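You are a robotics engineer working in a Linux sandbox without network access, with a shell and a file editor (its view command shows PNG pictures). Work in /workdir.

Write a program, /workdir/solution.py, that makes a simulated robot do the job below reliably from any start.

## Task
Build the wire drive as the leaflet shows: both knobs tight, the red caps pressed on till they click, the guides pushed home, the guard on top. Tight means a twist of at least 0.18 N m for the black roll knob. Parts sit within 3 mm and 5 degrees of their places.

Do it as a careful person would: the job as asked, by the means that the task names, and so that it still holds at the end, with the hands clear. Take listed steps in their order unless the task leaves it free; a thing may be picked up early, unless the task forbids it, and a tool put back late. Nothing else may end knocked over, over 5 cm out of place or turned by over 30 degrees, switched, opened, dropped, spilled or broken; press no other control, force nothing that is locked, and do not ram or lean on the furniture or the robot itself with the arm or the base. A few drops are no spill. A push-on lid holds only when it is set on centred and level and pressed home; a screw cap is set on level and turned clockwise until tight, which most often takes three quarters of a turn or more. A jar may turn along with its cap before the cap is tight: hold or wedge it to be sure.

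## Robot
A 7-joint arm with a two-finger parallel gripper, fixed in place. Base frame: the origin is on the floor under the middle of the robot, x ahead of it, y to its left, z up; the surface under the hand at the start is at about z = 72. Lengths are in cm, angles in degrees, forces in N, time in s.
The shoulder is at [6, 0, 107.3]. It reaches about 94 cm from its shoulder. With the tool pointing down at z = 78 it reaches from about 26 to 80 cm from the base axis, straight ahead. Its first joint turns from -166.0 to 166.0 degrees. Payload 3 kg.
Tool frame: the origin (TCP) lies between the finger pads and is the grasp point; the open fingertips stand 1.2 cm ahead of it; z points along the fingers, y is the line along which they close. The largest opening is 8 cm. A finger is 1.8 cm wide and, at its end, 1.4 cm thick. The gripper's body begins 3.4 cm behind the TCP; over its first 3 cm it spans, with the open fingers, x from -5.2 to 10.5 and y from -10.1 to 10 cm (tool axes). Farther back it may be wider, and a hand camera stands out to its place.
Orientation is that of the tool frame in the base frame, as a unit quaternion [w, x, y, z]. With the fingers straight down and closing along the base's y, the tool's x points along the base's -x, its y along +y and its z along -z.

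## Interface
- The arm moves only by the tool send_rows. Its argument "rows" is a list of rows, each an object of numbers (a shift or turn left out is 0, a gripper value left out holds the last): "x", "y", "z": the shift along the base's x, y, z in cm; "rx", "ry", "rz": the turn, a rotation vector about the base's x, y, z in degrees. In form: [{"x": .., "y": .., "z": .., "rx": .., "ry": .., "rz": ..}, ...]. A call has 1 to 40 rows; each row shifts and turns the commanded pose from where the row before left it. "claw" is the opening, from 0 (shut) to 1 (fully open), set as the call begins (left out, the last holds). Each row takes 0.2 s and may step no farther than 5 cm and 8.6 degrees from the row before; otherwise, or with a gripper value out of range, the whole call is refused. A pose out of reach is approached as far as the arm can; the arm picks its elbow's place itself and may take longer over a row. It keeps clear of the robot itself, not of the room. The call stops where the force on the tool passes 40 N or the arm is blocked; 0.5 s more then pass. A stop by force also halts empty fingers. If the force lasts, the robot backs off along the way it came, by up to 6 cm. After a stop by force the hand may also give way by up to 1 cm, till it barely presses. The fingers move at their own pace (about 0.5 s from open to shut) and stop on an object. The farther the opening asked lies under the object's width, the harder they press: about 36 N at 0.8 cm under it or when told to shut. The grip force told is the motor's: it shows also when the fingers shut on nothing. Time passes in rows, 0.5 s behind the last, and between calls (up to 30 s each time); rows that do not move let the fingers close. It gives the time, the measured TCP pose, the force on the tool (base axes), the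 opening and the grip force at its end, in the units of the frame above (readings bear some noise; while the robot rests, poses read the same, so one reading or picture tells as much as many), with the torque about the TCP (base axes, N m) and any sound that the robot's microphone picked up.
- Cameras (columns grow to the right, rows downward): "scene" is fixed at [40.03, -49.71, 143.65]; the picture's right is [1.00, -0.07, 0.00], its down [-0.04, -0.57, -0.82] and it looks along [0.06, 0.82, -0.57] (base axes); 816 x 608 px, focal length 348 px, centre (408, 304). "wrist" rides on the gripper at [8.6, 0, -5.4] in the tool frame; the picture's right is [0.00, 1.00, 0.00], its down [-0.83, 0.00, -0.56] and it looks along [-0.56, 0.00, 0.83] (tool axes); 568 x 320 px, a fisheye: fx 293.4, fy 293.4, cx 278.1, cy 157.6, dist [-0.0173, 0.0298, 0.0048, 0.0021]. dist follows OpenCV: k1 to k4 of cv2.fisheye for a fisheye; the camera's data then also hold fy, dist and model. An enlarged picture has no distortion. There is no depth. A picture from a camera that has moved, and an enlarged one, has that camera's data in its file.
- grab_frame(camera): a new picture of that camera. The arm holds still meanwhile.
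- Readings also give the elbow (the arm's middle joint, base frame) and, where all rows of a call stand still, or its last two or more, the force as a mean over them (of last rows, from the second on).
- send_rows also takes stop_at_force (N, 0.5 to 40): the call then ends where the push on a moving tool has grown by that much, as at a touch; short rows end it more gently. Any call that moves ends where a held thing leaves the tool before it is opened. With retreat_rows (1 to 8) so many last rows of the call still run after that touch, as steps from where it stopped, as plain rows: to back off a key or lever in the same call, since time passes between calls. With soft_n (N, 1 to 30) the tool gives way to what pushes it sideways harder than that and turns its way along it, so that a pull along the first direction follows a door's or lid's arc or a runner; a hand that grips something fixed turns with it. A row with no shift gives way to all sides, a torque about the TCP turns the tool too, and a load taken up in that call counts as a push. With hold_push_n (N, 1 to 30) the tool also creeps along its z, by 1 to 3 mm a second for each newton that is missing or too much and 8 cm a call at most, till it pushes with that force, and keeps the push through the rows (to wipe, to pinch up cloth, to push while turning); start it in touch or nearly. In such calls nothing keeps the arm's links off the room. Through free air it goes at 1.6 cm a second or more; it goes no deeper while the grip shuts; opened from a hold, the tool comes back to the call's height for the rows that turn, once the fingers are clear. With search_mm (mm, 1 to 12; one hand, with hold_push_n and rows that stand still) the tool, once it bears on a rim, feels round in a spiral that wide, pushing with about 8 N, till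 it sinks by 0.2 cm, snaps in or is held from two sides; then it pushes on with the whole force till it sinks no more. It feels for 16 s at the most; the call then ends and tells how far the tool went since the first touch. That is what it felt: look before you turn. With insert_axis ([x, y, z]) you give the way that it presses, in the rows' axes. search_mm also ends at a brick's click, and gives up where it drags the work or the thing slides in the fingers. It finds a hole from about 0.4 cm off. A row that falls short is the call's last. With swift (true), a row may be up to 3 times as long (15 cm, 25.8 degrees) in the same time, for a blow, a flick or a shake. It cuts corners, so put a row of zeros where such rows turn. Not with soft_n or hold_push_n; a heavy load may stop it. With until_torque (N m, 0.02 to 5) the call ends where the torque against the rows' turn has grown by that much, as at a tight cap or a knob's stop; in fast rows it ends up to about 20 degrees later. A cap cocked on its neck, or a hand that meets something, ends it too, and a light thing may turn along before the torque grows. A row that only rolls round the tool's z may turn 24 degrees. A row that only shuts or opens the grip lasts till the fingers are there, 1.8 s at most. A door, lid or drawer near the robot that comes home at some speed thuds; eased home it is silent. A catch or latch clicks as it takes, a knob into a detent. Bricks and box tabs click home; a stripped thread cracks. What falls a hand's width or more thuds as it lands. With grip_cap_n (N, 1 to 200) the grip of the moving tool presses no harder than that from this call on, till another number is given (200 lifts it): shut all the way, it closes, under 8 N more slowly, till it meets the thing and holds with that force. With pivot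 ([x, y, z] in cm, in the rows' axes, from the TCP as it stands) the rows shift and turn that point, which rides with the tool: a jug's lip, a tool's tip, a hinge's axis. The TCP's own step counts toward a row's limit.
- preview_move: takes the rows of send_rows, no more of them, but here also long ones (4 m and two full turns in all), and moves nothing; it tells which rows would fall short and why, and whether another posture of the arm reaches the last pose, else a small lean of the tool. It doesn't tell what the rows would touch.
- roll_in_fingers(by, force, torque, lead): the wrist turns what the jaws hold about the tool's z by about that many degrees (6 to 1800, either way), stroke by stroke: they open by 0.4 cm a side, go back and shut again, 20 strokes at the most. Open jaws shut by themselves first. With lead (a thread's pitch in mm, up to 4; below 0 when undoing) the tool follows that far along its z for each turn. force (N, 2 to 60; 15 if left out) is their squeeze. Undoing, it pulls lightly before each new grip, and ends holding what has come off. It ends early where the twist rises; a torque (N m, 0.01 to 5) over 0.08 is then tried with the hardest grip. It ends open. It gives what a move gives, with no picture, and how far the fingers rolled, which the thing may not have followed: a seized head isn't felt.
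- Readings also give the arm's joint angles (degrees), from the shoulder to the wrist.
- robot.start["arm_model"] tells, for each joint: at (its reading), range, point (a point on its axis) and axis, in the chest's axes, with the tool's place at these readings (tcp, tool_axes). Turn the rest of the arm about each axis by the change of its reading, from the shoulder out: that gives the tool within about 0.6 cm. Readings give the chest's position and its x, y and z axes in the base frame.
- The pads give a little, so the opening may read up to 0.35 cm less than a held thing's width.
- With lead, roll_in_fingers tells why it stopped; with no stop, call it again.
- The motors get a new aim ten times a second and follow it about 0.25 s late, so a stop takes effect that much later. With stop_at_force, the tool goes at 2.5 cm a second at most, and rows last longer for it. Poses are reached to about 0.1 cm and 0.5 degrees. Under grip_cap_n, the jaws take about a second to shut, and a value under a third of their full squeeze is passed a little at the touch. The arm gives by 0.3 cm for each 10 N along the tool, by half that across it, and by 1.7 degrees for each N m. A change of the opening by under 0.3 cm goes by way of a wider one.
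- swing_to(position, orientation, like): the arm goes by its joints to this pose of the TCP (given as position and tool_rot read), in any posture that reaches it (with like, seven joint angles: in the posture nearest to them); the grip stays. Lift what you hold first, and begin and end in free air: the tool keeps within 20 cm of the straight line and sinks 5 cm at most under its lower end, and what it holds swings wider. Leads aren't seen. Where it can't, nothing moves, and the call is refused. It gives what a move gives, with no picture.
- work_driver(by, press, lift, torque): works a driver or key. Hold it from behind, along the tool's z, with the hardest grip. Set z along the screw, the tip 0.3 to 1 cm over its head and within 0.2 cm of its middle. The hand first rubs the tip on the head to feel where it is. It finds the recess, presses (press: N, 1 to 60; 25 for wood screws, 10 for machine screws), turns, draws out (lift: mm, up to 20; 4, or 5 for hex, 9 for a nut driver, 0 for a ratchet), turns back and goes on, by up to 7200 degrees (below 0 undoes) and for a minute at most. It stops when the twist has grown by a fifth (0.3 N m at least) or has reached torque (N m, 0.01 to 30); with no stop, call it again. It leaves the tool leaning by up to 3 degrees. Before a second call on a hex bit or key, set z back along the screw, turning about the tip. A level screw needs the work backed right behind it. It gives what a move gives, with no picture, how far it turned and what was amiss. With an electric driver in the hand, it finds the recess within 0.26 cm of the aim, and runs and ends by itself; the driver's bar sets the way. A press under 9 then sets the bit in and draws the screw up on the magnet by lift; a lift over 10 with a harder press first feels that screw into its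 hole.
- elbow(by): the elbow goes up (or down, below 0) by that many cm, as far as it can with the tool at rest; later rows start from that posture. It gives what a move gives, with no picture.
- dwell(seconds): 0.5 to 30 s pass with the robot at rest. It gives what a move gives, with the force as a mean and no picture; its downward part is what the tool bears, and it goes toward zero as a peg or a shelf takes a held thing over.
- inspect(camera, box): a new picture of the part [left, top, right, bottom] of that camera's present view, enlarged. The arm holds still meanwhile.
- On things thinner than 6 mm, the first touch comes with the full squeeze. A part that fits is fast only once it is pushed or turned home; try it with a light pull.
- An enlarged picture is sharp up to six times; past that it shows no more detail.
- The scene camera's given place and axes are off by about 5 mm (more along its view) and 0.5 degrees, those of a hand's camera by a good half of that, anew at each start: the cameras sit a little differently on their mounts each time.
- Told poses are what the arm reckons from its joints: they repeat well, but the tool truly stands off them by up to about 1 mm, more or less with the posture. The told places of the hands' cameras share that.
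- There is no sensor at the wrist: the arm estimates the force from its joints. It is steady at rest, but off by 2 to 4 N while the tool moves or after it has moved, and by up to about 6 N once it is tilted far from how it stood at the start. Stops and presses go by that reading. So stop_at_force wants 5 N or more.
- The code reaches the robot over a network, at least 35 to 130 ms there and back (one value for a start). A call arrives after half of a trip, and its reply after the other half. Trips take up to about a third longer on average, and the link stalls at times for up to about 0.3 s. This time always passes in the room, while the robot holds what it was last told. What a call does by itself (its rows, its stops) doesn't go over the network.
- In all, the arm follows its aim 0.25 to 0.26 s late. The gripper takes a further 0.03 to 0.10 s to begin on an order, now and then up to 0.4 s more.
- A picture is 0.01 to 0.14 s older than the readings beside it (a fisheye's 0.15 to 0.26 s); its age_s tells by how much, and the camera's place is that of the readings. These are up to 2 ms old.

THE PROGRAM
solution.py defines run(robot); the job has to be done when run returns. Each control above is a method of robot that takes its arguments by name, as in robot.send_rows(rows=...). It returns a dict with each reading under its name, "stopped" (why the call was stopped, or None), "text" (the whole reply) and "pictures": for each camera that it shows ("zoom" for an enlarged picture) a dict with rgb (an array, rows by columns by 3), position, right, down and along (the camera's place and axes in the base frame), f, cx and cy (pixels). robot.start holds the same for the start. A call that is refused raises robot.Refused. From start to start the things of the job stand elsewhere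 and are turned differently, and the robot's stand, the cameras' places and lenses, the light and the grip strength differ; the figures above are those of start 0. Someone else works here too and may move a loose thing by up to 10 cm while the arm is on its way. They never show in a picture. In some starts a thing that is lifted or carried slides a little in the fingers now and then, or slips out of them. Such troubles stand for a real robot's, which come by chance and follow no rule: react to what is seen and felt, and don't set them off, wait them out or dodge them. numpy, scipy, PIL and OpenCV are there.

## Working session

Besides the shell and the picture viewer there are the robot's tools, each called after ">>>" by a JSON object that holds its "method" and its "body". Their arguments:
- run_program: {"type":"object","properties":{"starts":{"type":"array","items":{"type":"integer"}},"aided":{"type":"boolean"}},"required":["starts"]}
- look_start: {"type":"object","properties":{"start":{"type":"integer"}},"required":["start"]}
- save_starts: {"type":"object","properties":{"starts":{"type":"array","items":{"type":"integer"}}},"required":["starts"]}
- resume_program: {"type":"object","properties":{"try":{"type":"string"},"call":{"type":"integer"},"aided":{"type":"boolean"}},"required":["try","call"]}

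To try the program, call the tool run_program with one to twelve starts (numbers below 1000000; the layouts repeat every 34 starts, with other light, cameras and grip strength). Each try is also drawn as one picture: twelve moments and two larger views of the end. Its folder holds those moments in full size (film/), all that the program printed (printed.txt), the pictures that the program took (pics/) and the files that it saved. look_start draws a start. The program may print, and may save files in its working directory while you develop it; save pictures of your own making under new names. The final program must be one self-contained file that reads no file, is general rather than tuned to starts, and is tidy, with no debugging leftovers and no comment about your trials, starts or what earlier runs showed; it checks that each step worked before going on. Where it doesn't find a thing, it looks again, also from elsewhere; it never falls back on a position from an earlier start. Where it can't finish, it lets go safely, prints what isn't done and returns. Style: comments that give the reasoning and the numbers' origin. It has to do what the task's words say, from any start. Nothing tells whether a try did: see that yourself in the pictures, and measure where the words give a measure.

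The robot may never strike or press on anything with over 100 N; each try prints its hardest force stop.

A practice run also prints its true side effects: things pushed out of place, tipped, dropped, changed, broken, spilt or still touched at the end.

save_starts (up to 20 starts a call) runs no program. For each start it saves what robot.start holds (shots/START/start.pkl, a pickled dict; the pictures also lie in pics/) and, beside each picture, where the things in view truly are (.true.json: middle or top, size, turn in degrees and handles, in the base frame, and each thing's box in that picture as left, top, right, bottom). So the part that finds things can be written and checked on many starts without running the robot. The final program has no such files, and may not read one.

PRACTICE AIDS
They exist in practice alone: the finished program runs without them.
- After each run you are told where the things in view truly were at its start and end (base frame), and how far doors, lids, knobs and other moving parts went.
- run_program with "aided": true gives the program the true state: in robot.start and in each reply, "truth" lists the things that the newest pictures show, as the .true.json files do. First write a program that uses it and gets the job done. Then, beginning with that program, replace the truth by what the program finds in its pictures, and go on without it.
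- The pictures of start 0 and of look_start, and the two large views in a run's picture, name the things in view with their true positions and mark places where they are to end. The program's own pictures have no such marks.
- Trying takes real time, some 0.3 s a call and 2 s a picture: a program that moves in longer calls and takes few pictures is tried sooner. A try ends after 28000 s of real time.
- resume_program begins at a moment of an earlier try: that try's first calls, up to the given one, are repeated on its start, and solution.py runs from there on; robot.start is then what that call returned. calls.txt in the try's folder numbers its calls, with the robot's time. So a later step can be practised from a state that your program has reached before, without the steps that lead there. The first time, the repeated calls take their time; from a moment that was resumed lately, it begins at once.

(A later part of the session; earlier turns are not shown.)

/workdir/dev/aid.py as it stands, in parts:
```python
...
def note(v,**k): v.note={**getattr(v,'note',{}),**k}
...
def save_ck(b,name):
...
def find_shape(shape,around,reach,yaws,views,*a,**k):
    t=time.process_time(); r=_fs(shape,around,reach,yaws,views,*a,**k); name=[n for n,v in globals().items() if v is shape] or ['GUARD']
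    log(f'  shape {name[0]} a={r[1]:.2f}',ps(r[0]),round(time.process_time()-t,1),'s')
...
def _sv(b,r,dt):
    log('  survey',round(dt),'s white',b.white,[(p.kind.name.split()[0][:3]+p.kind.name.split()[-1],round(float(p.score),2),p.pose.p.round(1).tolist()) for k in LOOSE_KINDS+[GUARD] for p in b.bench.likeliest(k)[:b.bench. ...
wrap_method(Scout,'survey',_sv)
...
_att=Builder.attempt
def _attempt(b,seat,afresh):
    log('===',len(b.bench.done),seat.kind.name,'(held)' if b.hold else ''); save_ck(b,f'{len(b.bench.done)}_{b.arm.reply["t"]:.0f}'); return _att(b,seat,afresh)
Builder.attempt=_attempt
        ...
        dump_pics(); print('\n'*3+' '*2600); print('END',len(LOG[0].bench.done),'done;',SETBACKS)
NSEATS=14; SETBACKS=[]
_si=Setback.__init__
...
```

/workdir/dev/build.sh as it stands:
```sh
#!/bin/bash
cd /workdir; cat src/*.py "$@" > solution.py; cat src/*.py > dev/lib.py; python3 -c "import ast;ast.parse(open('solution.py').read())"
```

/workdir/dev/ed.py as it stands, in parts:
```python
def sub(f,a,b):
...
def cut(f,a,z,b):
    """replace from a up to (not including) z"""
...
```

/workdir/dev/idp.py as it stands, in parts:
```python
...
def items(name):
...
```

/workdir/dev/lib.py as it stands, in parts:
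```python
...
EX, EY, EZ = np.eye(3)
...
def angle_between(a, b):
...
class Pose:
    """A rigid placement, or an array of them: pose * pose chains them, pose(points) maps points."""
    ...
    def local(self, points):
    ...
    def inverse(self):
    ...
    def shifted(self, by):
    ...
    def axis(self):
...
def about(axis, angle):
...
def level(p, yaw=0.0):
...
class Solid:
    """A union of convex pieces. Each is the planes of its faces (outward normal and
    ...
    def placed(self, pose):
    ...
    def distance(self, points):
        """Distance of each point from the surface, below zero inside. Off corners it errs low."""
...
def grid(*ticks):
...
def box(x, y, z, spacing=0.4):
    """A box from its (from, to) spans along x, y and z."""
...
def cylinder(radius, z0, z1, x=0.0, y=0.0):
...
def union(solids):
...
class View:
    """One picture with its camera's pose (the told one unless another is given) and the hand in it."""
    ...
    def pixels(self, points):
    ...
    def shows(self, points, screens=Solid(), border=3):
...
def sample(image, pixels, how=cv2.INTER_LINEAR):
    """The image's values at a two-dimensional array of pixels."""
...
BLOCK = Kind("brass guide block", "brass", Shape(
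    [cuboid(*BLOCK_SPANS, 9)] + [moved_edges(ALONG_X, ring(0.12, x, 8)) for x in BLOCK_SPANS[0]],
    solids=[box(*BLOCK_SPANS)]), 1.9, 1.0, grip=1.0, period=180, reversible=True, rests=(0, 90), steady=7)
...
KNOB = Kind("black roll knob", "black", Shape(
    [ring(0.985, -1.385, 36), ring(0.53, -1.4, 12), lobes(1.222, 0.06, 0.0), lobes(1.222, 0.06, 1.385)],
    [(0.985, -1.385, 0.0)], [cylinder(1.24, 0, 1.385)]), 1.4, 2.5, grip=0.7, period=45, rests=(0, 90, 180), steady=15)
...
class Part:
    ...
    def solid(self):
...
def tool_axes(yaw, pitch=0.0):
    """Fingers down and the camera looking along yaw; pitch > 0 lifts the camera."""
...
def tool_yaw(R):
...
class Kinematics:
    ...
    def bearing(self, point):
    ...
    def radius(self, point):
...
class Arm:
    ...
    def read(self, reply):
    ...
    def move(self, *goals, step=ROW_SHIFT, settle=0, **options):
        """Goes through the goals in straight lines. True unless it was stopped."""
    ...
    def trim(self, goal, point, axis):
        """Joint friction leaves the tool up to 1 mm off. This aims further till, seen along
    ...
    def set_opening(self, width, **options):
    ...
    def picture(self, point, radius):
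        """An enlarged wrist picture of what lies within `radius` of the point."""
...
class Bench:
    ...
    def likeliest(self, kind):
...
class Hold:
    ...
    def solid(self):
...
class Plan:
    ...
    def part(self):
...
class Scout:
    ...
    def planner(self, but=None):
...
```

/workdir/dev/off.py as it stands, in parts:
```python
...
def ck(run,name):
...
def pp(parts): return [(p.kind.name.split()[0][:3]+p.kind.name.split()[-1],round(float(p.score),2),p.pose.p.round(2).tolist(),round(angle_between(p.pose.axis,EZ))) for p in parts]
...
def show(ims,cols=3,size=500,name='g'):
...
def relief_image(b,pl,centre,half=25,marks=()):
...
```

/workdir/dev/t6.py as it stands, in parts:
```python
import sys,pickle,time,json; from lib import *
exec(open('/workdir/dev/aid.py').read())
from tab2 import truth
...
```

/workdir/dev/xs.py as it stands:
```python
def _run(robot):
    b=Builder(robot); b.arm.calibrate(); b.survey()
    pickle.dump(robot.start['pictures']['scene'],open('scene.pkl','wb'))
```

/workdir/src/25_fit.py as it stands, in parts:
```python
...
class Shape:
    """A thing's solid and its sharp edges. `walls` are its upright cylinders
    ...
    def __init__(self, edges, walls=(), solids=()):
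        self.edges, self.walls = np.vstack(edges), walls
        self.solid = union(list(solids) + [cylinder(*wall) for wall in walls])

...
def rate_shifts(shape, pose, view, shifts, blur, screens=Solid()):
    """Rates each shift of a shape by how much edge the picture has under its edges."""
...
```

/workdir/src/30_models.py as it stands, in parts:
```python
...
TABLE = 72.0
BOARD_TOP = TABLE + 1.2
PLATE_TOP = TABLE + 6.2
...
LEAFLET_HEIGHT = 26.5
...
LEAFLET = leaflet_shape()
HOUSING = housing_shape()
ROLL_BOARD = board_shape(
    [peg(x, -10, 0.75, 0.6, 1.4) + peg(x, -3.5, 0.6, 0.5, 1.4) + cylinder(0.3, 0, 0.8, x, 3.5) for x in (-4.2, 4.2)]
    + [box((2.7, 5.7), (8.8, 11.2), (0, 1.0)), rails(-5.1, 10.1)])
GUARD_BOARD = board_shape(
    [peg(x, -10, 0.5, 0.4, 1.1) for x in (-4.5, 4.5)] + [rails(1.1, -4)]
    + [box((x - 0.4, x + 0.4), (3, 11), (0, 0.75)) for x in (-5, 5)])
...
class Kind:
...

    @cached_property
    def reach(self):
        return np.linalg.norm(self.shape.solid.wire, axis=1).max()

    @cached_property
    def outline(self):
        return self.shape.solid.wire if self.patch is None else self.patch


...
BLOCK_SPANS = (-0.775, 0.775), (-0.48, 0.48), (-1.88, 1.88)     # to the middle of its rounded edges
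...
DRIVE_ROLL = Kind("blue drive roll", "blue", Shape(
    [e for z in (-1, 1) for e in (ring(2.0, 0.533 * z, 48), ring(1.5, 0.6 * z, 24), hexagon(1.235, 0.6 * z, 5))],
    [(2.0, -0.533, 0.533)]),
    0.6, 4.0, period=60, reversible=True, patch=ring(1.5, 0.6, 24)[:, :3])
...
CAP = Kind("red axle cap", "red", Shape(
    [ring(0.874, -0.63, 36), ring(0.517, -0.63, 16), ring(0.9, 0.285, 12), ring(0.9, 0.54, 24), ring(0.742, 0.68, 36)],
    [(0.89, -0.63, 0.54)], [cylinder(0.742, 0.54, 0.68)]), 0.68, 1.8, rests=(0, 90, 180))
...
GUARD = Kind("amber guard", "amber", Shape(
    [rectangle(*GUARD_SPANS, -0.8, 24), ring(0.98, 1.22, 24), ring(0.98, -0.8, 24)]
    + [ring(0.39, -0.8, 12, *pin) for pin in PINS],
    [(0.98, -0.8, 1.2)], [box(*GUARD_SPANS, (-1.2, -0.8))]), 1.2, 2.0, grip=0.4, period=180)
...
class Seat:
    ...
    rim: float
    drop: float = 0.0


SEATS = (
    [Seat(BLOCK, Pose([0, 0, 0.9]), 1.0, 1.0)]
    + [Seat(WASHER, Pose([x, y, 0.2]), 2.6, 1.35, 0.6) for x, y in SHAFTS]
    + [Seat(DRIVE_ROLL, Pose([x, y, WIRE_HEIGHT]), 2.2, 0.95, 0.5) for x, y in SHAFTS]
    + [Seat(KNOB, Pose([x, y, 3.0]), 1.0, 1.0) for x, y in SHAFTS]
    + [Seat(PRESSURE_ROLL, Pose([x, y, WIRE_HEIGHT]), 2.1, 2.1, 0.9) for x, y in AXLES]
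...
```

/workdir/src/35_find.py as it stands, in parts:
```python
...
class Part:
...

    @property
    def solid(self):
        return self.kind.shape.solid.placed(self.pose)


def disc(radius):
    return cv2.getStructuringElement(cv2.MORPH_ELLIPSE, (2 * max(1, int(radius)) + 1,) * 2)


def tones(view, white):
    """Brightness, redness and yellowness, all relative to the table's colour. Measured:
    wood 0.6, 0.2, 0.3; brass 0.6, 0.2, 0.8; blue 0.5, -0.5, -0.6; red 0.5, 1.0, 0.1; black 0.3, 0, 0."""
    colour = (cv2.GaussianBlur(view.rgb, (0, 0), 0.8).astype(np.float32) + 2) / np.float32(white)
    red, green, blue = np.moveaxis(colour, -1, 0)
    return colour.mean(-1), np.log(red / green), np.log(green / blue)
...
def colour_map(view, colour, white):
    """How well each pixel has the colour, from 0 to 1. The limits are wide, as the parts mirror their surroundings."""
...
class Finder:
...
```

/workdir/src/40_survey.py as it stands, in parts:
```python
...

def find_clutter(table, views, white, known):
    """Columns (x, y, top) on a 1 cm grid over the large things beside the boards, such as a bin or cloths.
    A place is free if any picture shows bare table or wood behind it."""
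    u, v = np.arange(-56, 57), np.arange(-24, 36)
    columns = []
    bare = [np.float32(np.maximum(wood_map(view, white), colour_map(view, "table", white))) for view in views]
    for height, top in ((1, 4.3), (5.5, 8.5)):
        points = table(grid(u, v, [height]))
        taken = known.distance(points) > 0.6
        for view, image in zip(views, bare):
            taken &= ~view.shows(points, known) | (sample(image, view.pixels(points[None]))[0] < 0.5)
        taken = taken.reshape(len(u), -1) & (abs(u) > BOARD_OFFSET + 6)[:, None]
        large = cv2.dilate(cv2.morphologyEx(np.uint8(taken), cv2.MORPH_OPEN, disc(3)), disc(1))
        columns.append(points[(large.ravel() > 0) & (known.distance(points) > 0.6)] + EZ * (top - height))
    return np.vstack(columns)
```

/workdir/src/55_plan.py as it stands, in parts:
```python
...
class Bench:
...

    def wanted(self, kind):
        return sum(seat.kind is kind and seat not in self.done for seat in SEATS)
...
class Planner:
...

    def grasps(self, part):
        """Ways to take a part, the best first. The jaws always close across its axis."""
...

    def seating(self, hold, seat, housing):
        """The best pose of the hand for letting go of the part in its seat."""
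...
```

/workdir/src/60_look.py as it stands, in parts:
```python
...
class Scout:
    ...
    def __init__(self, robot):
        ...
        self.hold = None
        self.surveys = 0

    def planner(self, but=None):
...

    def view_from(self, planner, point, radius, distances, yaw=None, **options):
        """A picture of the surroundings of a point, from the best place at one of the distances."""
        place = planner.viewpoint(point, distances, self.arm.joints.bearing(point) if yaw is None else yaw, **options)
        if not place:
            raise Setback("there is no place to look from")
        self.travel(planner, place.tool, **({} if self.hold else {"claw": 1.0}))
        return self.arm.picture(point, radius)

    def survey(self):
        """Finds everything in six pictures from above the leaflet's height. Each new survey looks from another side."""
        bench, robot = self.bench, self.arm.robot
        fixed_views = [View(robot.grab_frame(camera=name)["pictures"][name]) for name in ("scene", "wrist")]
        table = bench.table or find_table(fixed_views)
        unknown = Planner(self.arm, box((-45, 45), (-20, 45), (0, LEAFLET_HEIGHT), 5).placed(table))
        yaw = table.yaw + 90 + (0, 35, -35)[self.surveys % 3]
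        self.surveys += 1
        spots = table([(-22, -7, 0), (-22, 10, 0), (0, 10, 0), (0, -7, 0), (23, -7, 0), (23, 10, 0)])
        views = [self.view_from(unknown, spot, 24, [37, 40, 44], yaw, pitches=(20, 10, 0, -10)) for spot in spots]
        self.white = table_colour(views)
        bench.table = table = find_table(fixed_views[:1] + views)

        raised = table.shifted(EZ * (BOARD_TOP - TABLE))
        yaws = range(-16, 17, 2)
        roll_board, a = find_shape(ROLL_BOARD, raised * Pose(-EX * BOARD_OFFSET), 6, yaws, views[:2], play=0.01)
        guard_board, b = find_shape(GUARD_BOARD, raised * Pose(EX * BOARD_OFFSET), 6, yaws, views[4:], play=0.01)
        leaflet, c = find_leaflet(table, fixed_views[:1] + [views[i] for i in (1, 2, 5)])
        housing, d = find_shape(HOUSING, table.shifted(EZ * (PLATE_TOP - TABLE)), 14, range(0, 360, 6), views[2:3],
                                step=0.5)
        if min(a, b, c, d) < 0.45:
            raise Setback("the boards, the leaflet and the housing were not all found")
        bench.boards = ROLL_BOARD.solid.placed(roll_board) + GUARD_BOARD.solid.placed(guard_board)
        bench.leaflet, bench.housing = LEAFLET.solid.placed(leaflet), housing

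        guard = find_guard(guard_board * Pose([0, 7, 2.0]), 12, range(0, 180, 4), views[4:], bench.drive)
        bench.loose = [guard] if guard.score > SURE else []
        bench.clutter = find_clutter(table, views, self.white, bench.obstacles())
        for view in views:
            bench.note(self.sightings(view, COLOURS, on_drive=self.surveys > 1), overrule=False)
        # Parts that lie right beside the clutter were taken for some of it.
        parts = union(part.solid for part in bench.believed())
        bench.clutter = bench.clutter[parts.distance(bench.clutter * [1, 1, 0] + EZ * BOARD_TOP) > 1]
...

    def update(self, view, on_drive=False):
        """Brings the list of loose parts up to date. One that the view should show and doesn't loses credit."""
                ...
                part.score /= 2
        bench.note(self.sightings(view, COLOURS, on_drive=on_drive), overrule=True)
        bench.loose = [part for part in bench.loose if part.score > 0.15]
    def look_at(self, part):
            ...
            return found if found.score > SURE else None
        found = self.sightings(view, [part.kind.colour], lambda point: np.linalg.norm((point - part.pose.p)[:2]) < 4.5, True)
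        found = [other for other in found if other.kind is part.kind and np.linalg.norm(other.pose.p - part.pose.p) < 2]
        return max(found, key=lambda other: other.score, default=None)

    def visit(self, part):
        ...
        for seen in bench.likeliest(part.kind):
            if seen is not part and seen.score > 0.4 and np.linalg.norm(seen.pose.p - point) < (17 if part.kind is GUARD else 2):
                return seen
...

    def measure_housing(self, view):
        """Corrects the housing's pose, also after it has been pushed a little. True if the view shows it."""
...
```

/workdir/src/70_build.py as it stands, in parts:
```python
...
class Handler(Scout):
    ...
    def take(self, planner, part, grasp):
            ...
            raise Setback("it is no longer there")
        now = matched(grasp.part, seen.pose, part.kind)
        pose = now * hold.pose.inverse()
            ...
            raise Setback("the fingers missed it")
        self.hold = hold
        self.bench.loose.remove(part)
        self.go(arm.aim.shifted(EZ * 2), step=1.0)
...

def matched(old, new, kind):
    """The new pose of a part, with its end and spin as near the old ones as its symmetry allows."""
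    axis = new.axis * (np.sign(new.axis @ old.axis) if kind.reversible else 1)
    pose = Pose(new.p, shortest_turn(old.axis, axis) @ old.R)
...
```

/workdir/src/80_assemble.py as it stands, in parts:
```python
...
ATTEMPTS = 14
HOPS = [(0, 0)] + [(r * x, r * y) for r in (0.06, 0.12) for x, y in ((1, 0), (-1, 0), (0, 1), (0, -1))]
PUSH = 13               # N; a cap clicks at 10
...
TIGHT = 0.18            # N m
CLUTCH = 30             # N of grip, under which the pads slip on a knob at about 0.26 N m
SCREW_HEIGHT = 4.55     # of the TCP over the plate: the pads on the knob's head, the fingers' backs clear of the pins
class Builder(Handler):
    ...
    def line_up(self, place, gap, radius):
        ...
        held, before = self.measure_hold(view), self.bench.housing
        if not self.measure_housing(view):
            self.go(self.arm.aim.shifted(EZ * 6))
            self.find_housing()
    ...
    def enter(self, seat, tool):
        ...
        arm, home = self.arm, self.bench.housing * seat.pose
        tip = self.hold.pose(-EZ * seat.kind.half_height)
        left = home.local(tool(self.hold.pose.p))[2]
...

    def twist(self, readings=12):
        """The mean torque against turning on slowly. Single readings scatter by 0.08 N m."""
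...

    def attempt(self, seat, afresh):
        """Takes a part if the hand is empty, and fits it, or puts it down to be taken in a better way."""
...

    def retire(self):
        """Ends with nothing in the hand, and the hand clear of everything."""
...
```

View /workdir/v/g.jpg

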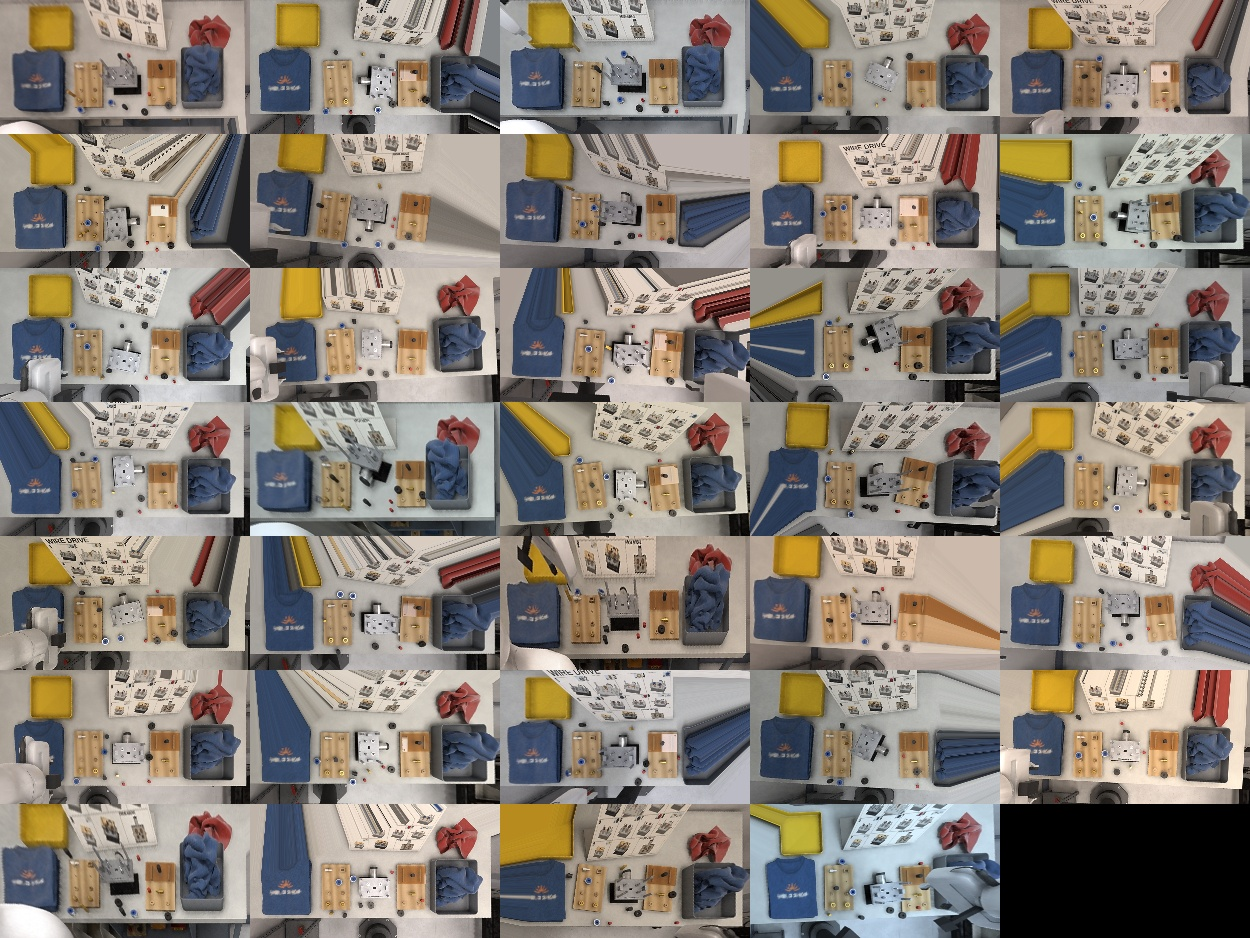

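```bash
cd /workdir/dev; export OMP_NUM_THREADS=1 OPENBLAS_NUM_THREADS=1; cat > t14.py <<'E'
from off import *
ims=[]
for run,c,kind in (('020_start12','survey1',BLOCK),('020_start18','6_*',KNOB)):
    b=ck(run,c); B=b.bench
    print(pp(B.likeliest(kind))); part=B.likeliest(kind)[0]
    print(B.table.local(part.pose.p), b.arm.joints.radius(part.pose.p), part.pose.R)
    pl=b.planner(part)
    ims.append(relief_image(b,pl,part.pose.p,20,[part.solid.wire]))
show(ims,2,500)
E
python3 t14.py
```

```text
[('brablock', 0.85, [13.28, 52.44, 72.49], 90)]
[-11.574   3.054   0.488] 52.94724387855527 [[-0.439  0.    -0.898]
 [-0.898 -0.     0.439]
 [ 0.     1.     0.   ]]
[('blaknob', 0.63, [54.19, 52.57, 73.2], 77), ('blaknob', 0.37, [90.47, 11.88, 73.24], 90), ('blaknob', 0.36, [77.69, -1.33, 73.67], 21)]
[-16.229  19.795   1.198] 71.31972054106261 [[-0.073  0.996 -0.045]
 [-0.22  -0.06  -0.974]
 [-0.973 -0.061  0.224]]
```

View /workdir/v/g.jpg

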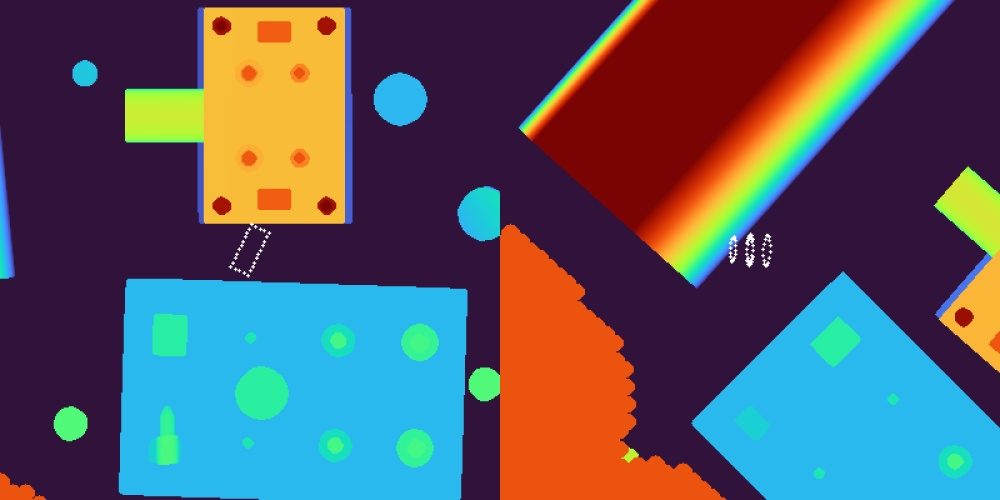

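```bash
cd /workdir/dev; export OMP_NUM_THREADS=1 OPENBLAS_NUM_THREADS=1; cat > /tmp/e.py <<'E'
from ed import *
cut('src/40_survey.py','def find_clutter',None,'''def find_clutter(table, views, white, known):
    """Columns (x, y, top) on a 1 cm grid over the large things beside the boards: the shirts and the
    tray at one end, the taller bin at the other. A place is free if any picture shows table or wood behind it."""
    u, v = np.arange(-56, 57), np.arange(-24, 36)
    points = table(grid(u, v, [1.0]))
    taken = known.distance(points) > 0.6
    for view in views:
        bare = np.float32(np.maximum(wood_map(view, white), colour_map(view, "table", white)))
        taken &= ~view.shows(points, known) | (sample(bare, view.pixels(points[None]))[0] < 0.5)
    taken = taken.reshape(len(u), -1) & (abs(u) > BOARD_OFFSET + 6)[:, None]
    large = cv2.dilate(cv2.morphologyEx(np.uint8(taken), cv2.MORPH_OPEN, disc(3)), disc(1))
    points[:, 2] = TABLE + np.where(grid(u, v)[:, 0] < 0, 4.2, 8.5)
    return points[(large.ravel() > 0) & (known.distance(points * [1, 1, 0] + EZ * BOARD_TOP) > 0.6)]
''')

cut('src/55_plan.py','    def grasps(self, part):','    def seating(','''    def rate_grasps(self, kind, pose, tools, widths):
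        """Plans for those of the tool poses, with their widths across the jaws, that can take the part at its pose."""
        lifts = np.arange(0, 0.95, 0.15)        # taking it with the pads' ends leaves more room
        costs = self.effort(tools, EZ * LOOK_HEIGHT, EZ * 2 * LOOK_HEIGHT)
        fit = np.isfinite(costs)
        costs[fit] += 3 * self.hidden(pose(0.7 * kind.outline[::6]) + EZ * 0.6, tools[fit].shifted(EZ * LOOK_HEIGHT))
        for width in set(widths):
            table = self.crowding(tools, np.where(widths == width, costs, np.inf), width + PICK_PLAY, lifts)
            table[PAD_MIDDLE - np.outer(tools.axis[:, 2], lifts) > 1.1] = np.inf
            for i, j in np.argwhere(np.isfinite(table)):
                tool = tools[i].shifted(EZ * lifts[j])
                cost = table[i, j] + 2.5 * lifts[j] ** 2 + 2 * (width - kind.width)
                yield Plan(cost, tool, Hold(kind, tool.inverse() * pose, width))

    def grasps(self, part):
        """The ways to take a part with the jaws closing square across its axis."""
        kind = part.kind
        spin, pitch = grid(np.arange(0, 360, {BLOCK: 90, DRIVE_ROLL: 5}.get(kind, 10)), np.arange(-175, 181, 5)).T
        R = tool_axes(spin, pitch)
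        hands = Pose(EZ * kind.grip - PAD_MIDDLE * R[..., 2], R)
        widths = np.where((kind is BLOCK) & (spin % 180 > 0), 2 * BLOCK_SPANS[0][1], kind.width)
        for pose in [part.pose, part.pose * Pose(R=about(EX, 180))][:1 + kind.reversible]:
            if not kind.reversible or pose.axis[2] > -0.3:
                yield from self.rate_grasps(kind, pose, pose * hands, widths)

    def pinches(self, part):
        """Makeshift ways to take it from any side, good enough to bring it out of a corner."""
        R = tool_axes(*grid(np.arange(0, 360, 10), np.arange(-50, 51, 5)).T)
        for along in (0, -0.35, 0.35):
            point = part.pose(EZ * along * part.kind.half_height)
            widths = np.ceil(8 * abs((part.solid.wire - point) @ R[..., 1].T).max(0)) / 4
            yield from self.rate_grasps(part.kind, part.pose, Pose(point - PAD_MIDDLE * R[..., 2], R), widths)

    def pick(self, part, seat, housing):
        """The grasp from which the part goes best into its seat. Failing that, one from which it can
        be put down upright, or on its side, to be taken anew; each such step down costs a DETOUR."""
        rank = 0
        for ways, tilts in ((self.grasps, [None, *part.kind.rests]), (self.pinches, part.kind.rests)):
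            grasps = sorted(ways(part))
            for tilt in tilts:
                best, known = Plan(np.inf), {}
                for grasp in grasps:
                    if grasp.cost > best.cost - 0.3:
                        break
                    hold, key = grasp.hold, grasp.hold.key
                    if key not in known:
                        known[key] = self.leans(hold, tilt)[0].min() if rank else self.seating(hold, seat, housing).cost
                    best = min(best, Plan(grasp.cost + known[key], grasp.tool, hold))
                if best:
                    return Plan(best.cost + DETOUR * rank, best.tool, best.hold)
                rank += 1
        return Plan(np.inf)

''')

cut('src/70_build.py','        now = matched(grasp.part, seen.pose, part.kind)','        self.hold = hold\n','''        pose = matched(grasp.part, seen.pose, part.kind) * hold.pose.inverse()
        self.go(pose.shifted(EZ * (LOOK_HEIGHT - 1.2)))
        if self.approach(pose) > 0.3:
            raise Setback("the fingers met something")
        hold.pose = hold.pose.shifted(arm.pose.local(pose.p) * [1, 0, 1])       # the jaws centre it along y
        if not part.kind.narrowest - 0.4 < arm.set_opening(0) < hold.width + 0.4:
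            arm.set_opening(hold.width + PICK_PLAY)
            raise Setback("the fingers missed it")
        hold.width = min(hold.width, arm.opening + 0.2)
''')
sub('src/30_models.py','''    @cached_property
    def outline(self):''','''    @cached_property
    def narrowest(self):
        """The least opening with which the jaws can stand on it, upright or lying."""
        return min(self.width, 2 * self.half_height) if 90 in self.rests else self.width

    @cached_property
    def outline(self):''')

cut('src/60_look.py','    def view_from(','    def update(self','''    def view_from(self, planner, point, radius, distances, yaw=None, **options):
        """A picture of the surroundings of a point, from the best place at one of the distances.
        After each setback it looks from another side."""
        yaw = (self.arm.joints.bearing(point) if yaw is None else yaw) + (0, 40, -40)[self.setbacks % 3]
        place = planner.viewpoint(point, distances, yaw, **options)
        if not place:
            raise Setback("there is no place to look from")
        self.travel(planner, place.tool, **({} if self.hold else {"claw": 1.0}))
        return self.arm.picture(point, radius)

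    def survey(self):
        """Finds everything in six pictures from above the leaflet's height. Later surveys only seek the parts."""
        bench, robot, first = self.bench, self.arm.robot, self.bench.housing is None
        if first:
            fixed_views = [View(robot.grab_frame(camera=name)["pictures"][name]) for name in ("scene", "wrist")]
            bench.table = find_table(fixed_views)
        unknown = Planner(self.arm, box((-45, 45), (-20, 45), (0, LEAFLET_HEIGHT), 5).placed(bench.table))
        spots = bench.table([(-22, -7, 0), (-22, 10, 0), (0, 10, 0), (0, -7, 0), (23, -7, 0), (23, 10, 0)])
        views = [self.view_from(unknown, spot, 24, [37, 40, 44], bench.table.yaw + 90, pitches=(20, 10, 0, -10))
                 for spot in spots]
        if first:
            self.find_furniture(fixed_views[0], views)
        bench.loose = []
        if bench.wanted(GUARD):
            rails_middle = bench.table * Pose([BOARD_OFFSET, 7, BOARD_TOP - TABLE + 2.0])
            guard = find_guard(rails_middle, 14, range(0, 180, 4), views[4:], bench.drive)
            bench.loose += [guard] * (guard.score > SURE)
        bench.clutter = find_clutter(bench.table, views, self.white, bench.obstacles())
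        for view in views:
            bench.note(self.sightings(view, COLOURS, on_drive=not first), overrule=False)
        # Parts that lie right beside the clutter were taken for some of it.
        parts = union(part.solid for part in bench.believed())
        bench.clutter = bench.clutter[parts.distance(bench.clutter * [1, 1, 0] + EZ * BOARD_TOP) > 1]

    def find_furniture(self, scene, views):
        bench = self.bench
        self.white = table_colour(views)
        bench.table = table = find_table([scene] + views)
        raised, yaws = table.shifted(EZ * (BOARD_TOP - TABLE)), range(-16, 17, 2)
        roll_board, a = find_shape(ROLL_BOARD, raised * Pose(-EX * BOARD_OFFSET), 6, yaws, views[:2], play=0.01)
        guard_board, b = find_shape(GUARD_BOARD, raised * Pose(EX * BOARD_OFFSET), 6, yaws, views[4:], play=0.01)
        leaflet, c = find_leaflet(table, [scene] + [views[i] for i in (1, 2, 5)])
        housing, d = find_shape(HOUSING, table.shifted(EZ * (PLATE_TOP - TABLE)), 14, range(0, 360, 6), views[2:3],
                                step=0.5)
        if min(a, b, c, d) < 0.45:
            raise Setback("the boards, the leaflet and the housing were not all found")
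        bench.boards = ROLL_BOARD.solid.placed(roll_board) + GUARD_BOARD.solid.placed(guard_board)
        bench.leaflet, bench.housing = LEAFLET.solid.placed(leaflet), housing

    def sightings(self, view, colours, wanted=lambda point: True, on_drive=False):
        """The loose parts in a view. The drive is searched only on demand, as its own details pass for parts."""
        bench = self.bench
        guard = union(part.solid for part in bench.likeliest(GUARD))
        drive, fitted = bench.drive, bench.fitted

        def possible(point):
            u, v, _ = bench.table.local(point)
            return abs(u) < 46 and -23 < v < 32 and wanted(point) and (on_drive or drive.distance(point)[0] > 0.15)

        finder = Finder(view, self.white, TABLE_TOP + bench.boards + drive, bench.leaflet + guard)
        parts = [part for part in finder.parts(colours, bench.believed(), possible)
                 if fitted.distance(part.pose.p)[0] > 0.3 and bench.leaflet.distance(part.pose.p)[0] > 0]
        # The rims of the tray and the bin and the drive's dark foot look much like parts.
        for part in parts:
            u, v, _ = bench.table.local(part.pose.p)
            if abs(u) > 34.5 or abs(v) > 20.5 or part.kind.colour == "black" and drive.distance(part.solid.wire).min() < 0.5:
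                part.score *= 0.75
        return parts

''')
sub('src/60_look.py','        self.surveys = 0\n','        self.setbacks = 0       # in a row\n')
sub('src/60_look.py','''        found = [other for other in found if other.kind is part.kind and np.linalg.norm(other.pose.p - part.pose.p) < 2]
''','''        found = [other for other in found if other.kind is part.kind and np.linalg.norm(other.pose.p - part.pose.p) < 2
                 and angle_between(matched(part.pose, other.pose, part.kind).axis, part.pose.axis) < 20]
''')
sub('src/60_look.py','''        bench.note(self.sightings(view, COLOURS, on_drive=on_drive), overrule=True)''','''        bench.note(self.sightings(view, COLOURS, on_drive=on_drive), overrule=True)''')
sub('src/60_look.py','''[part.kind.colour], lambda point: np.linalg.norm((point - part.pose.p)[:2]) < 4.5, True)''','''[part.kind.colour], lambda point: np.linalg.norm((point - part.pose.p)[:2]) < 4.5, True)''')
sub('src/60_look.py','seen.score > 0.4 and','seen.score > 0.37 and')
cut('src/60_look.py','    def measure_housing(',None,'''    def measure_housing(self, view, narrow=False):
        """Corrects the housing's pose, also after it has been pushed a little. True if the view shows it.
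        A narrow view tells the distance poorly, so there the height stays as it was."""
        bench, shape = self.bench, self.bench.drive_shape
        screens = self.hold.solid.placed(self.arm.pose) if self.hold else Solid()
        ticks = np.arange(-0.48, 0.49, 0.08)
        shifts = grid(ticks, ticks, [0] if narrow else ticks[3:-3])
        pose = bench.housing.shifted(shifts[rate_shifts(shape, bench.housing, view, shifts, 0.05, screens).argmax()])
        spread = [0.2, 0.2, 0, 0, 0, 0.5] if narrow else [0.2, 0.2, 0.2, 0.15, 0.15, 0.5]
        reaches = [0.15, 0.1, 0.06, 0.04, 0.04]
        pose, agreement = fit(shape, pose, [view], spread, reaches, screens + bench.fitted)
        if agreement < SURE:
            pose = find_shape(shape, bench.housing, 2.4, range(-12, 13, 2), [view], screens, step=0.2, play=0.01)[0]
            pose, agreement = fit(shape, pose, [view], spread, reaches, screens)
        if agreement > 0.45:
            bench.housing = pose
        return agreement > 0.45

    def find_housing(self):
        """Looks for the housing from high above, for when it is no longer where it was."""
        bench = self.bench
        view = self.view_from(self.planner(), bench.housing.p, 20, [34, 38])
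        pose, agreement = find_shape(bench.drive_shape, level([*bench.housing.p[:2], PLATE_TOP], bench.housing.yaw), 13,
                                     range(-90, 91, 5), [view], step=0.5)
        if agreement < 0.4:
            raise Setback("the housing is not to be seen")
        bench.housing = pose
''')
cut('src/55_plan.py','    @property\n    def fitted','    def wanted','''    @property
    def fitted(self):
        return union(seat.solid for seat in self.done).placed(self.housing)

    @property
    def drive(self):
        return HOUSING.solid.placed(self.housing) + self.fitted

    @property
    def drive_shape(self):
        """The housing's edges, with the fitted parts that hide some of them."""
        return Shape([HOUSING.edges], HOUSING.walls, [HOUSING.body] + [seat.solid for seat in self.done])

''')
sub('src/25_fit.py','''        self.edges, self.walls = np.vstack(edges), walls
        self.solid = union(list(solids) + [cylinder(*wall) for wall in walls])''','''        self.edges, self.walls, self.body = np.vstack(edges), walls, union(solids)
        self.solid = self.body + union(cylinder(*wall) for wall in walls)''')
sub('src/30_models.py','''    drop: float = 0.0

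''','''    drop: float = 0.0

    @property
    def solid(self):
        return self.kind.shape.solid.placed(self.pose)

''')
# move matched() to the finder's file
s=open('/workdir/src/70_build.py').read(); i=s.index('\n\ndef matched'); m=s[i:]; open('/workdir/src/70_build.py','w').write(s[:i])
sub('src/35_find.py','\n\ndef disc(radius):',m+'\n\ndef disc(radius):')

sub('src/80_assemble.py','CLUTCH = 30             # N of grip, under which the pads slip on a knob at about 0.26 N m','CLUTCH = 28             # N of grip, under which the pads slip on a knob at about 0.27 N m')
sub('src/80_assemble.py','''        if not self.measure_housing(view):
            self.go''','''        if not self.measure_housing(view, narrow=radius < 8):
            self.go''')
sub('src/80_assemble.py','''        self.measure_housing(view)
        home, screens''','''        self.measure_housing(view, narrow=True)
        home, screens''')
cut('src/80_assemble.py','        tip = self.hold.pose(-EZ','    def twist','''        kind, goal = seat.kind, tool * self.hold.pose
        left = home.local(goal.p)[2]
        # A knob stops where its thread begins, a cap at its catch.
        enough = seat.rim - 0.28 if kind in (KNOB, CAP) else left + 0.35
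        for hop in HOPS:
            rim = goal.shifted(home.R @ [*hop, seat.rim + 0.2 - left]) * self.hold.pose.inverse()
            self.approach(rim, force=10)
            arm.trim(rim, self.hold.pose(-EZ * kind.half_height), home.axis)
            self.approach(arm.aim.shifted(home.axis * (max(left, 0.1) - self.proud(seat))), step=0.1 if kind is CAP else 0.2)
            if arm.reply["stopped"]:        # the push may have made it slide between the pads
                self.measure_hold(arm.picture(arm.pose(self.hold.pose.p), kind.reach + 1))
            if self.proud(seat) < enough:
                return
            arm.move(arm.aim.shifted(home.axis * 0.4))
        raise Setback("it does not go in")

''')
sub('src/80_assemble.py','HOPS = [(0, 0)] + [(r * x, r * y) for r in (0.06, 0.12) for','HOPS = [(0, 0)] + [(r * x, r * y) for r in (0.08, 0.18) for')
cut('src/80_assemble.py','    def attempt(self','    def retire','''    def attempt(self, seat):
        """Takes a part if the hand is empty, and fits it, or puts it down to be taken in a better way."""
        if self.setbacks:
            self.recover()
        if self.bench.housing is None:
            self.survey()
        if self.hold and self.setbacks % 3 == 2:
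            self.let_go()
        if not self.hold:
            self.take(*self.choose(seat))
        planner = self.planner()
        plan = planner.seating(self.hold, seat, self.bench.housing)
        if plan:
            self.install(planner, seat, plan)
        else:
            self.put_down(planner, seat)

    def build(self, seat):
        """True once the seat holds its part."""
        for _ in range(ATTEMPTS):
            try:
                self.attempt(seat)
                self.setbacks = 0
            except (Setback, self.arm.robot.Refused) as reason:
                print(f"{seat.kind.name}: {reason}; trying again")
                self.setbacks += 1
            if seat in self.bench.done:
                return True
        return False

''')
sub('dev/aid.py','def _attempt(b,seat,afresh):\n','def _attempt(b,seat):\n    if sum(n==len(b.bench.done) for n,_ in SETBACKS)>=MAXSET: raise KeyError("too many setbacks")\n')
sub('dev/aid.py','return _att(b,seat,afresh)','return _att(b,seat)')
sub('dev/aid.py',"save_ck(b,f'survey{b.surveys}')","SURVEYS.append(0); save_ck(b,f'survey{len(SURVEYS)}')")
sub('dev/aid.py','NSEATS=14;','SURVEYS=[]; MAXSET=5; NSEATS=14;')
sub('dev/aid.py',"name=[n for n,v in globals().items() if v is shape] or ['GUARD']","name=[n for n,v in globals().items() if v is shape] or ['GUARD' if shape is GUARD.shape else 'DRIVE']")
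E
python3 /tmp/e.py && ./build.sh aid.py 2>&1 | tail -3; cd /workdir; dev/build.sh dev/aid.py dev/xs.py; cd dev; cat > t14.py <<'E'
from off import *
for run,c,kind,seat in (('020_start12','survey1',BLOCK,0),('020_start18','6_*',KNOB,6),('020_start9','4_*',DRIVE_ROLL,4)):
    b=ck(run,c); B=b.bench
    part=B.likeliest(kind)[0]
    if kind is DRIVE_ROLL: part.pose=level([61.1,66.1,72.6],84); B.clutter[B.table.local(B.clutter)[:,0]<0,2]=76.2
    t=time.time(); pl=b.planner(part); g=pl.pick(part,SEATS[seat],B.housing)
    print(run,round(g.cost,1),time.time()-t); 
    if g: print(g.tool.p,'yaw',tool_yaw(g.tool.R),'lean',angle_between(g.tool.axis,-EZ),g.hold.pose.p,g.hold.pose.axis,g.hold.width)
E
python3 t14.py
```

```text
020_start12 inf 0.0761106014251709
020_start18 37.8 0.12284064292907715
[54.117 51.635 74.435] yaw -91.22338248161266 lean 42.37348344362813 [-0.131 -0.087  1.544] [-0.574 -0.    -0.819] 2.5
020_start9 inf 0.1242377758026123Traceback (most recent call last):
  File "/tmp/e.py", line 1, in <module>
    from ed import *
ModuleNotFoundError: No module named 'ed'
```

```bash
cd /workdir/dev; export OMP_NUM_THREADS=1 OPENBLAS_NUM_THREADS=1; PYTHONPATH=/workdir/dev python3 /tmp/e.py && cd /workdir && dev/build.sh dev/aid.py dev/xs.py; cd /workdir/dev; python3 t14.py
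```

```text
020_start12 129.2 0.27785778045654297
[13.154 52.467 73.595] yaw -190.0 lean 20.00000000031485 [-0.257  0.     1.085] [-0.903 -0.277 -0.329] 2.75
020_start18 37.2 0.10663938522338867
[54.117 51.635 74.535] yaw -91.22338248161266 lean 42.37348344362813 [-0.197 -0.098  1.618] [-0.574 -0.    -0.819] 2.5
020_start9 inf 0.14777565002441406
```

```bash
cd /workdir/dev; export OMP_NUM_THREADS=1 OPENBLAS_NUM_THREADS=1; cat > t16.py <<'E'
from off import *
b=ck('020_start9','4_*'); B=b.bench
part=B.likeliest(DRIVE_ROLL)[0]; part.pose=level([61.1,66.1,72.6],84); B.clutter[B.table.local(B.clutter)[:,0]<0,2]=76.2
for ease in (0,1.5,3,5):
    apart = np.linalg.norm((B.clutter - part.pose.p)[:, :2], axis=1)
    pl=Planner(b.arm,B.obstacles(part),(B.clutter-EZ*ease)[apart>ease])
    G=sorted(pl.grasps(part)); print(ease,len(G),[(round(g.cost,1),round(tool_yaw(g.tool.R)),round(angle_between(g.tool.axis,-EZ)),g.hold.pose.p.round(2)) for g in G[:2]], pl.pick(part,SEATS[4],B.housing).cost)
    if G: print([ (t,pl.leans(G[0].hold,t)[0].min()) for t in (0,)])
E
python3 t16.py
```

```text
0 0 [] inf
1.5 0 [] inf
3 0 [] inf
5 15 [(np.float64(2.7), -146, 30, array([-0.37,  0.  ,  1.03])), (np.float64(2.7), -141, 30, array([-0.37, -0.  ,  1.03]))] 34.15927556100198
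[(0, np.float64(1.4700000001416926))]
```

```bash
cd /workdir; dev/build.sh dev/aid.py
```

```text
(no output)
```

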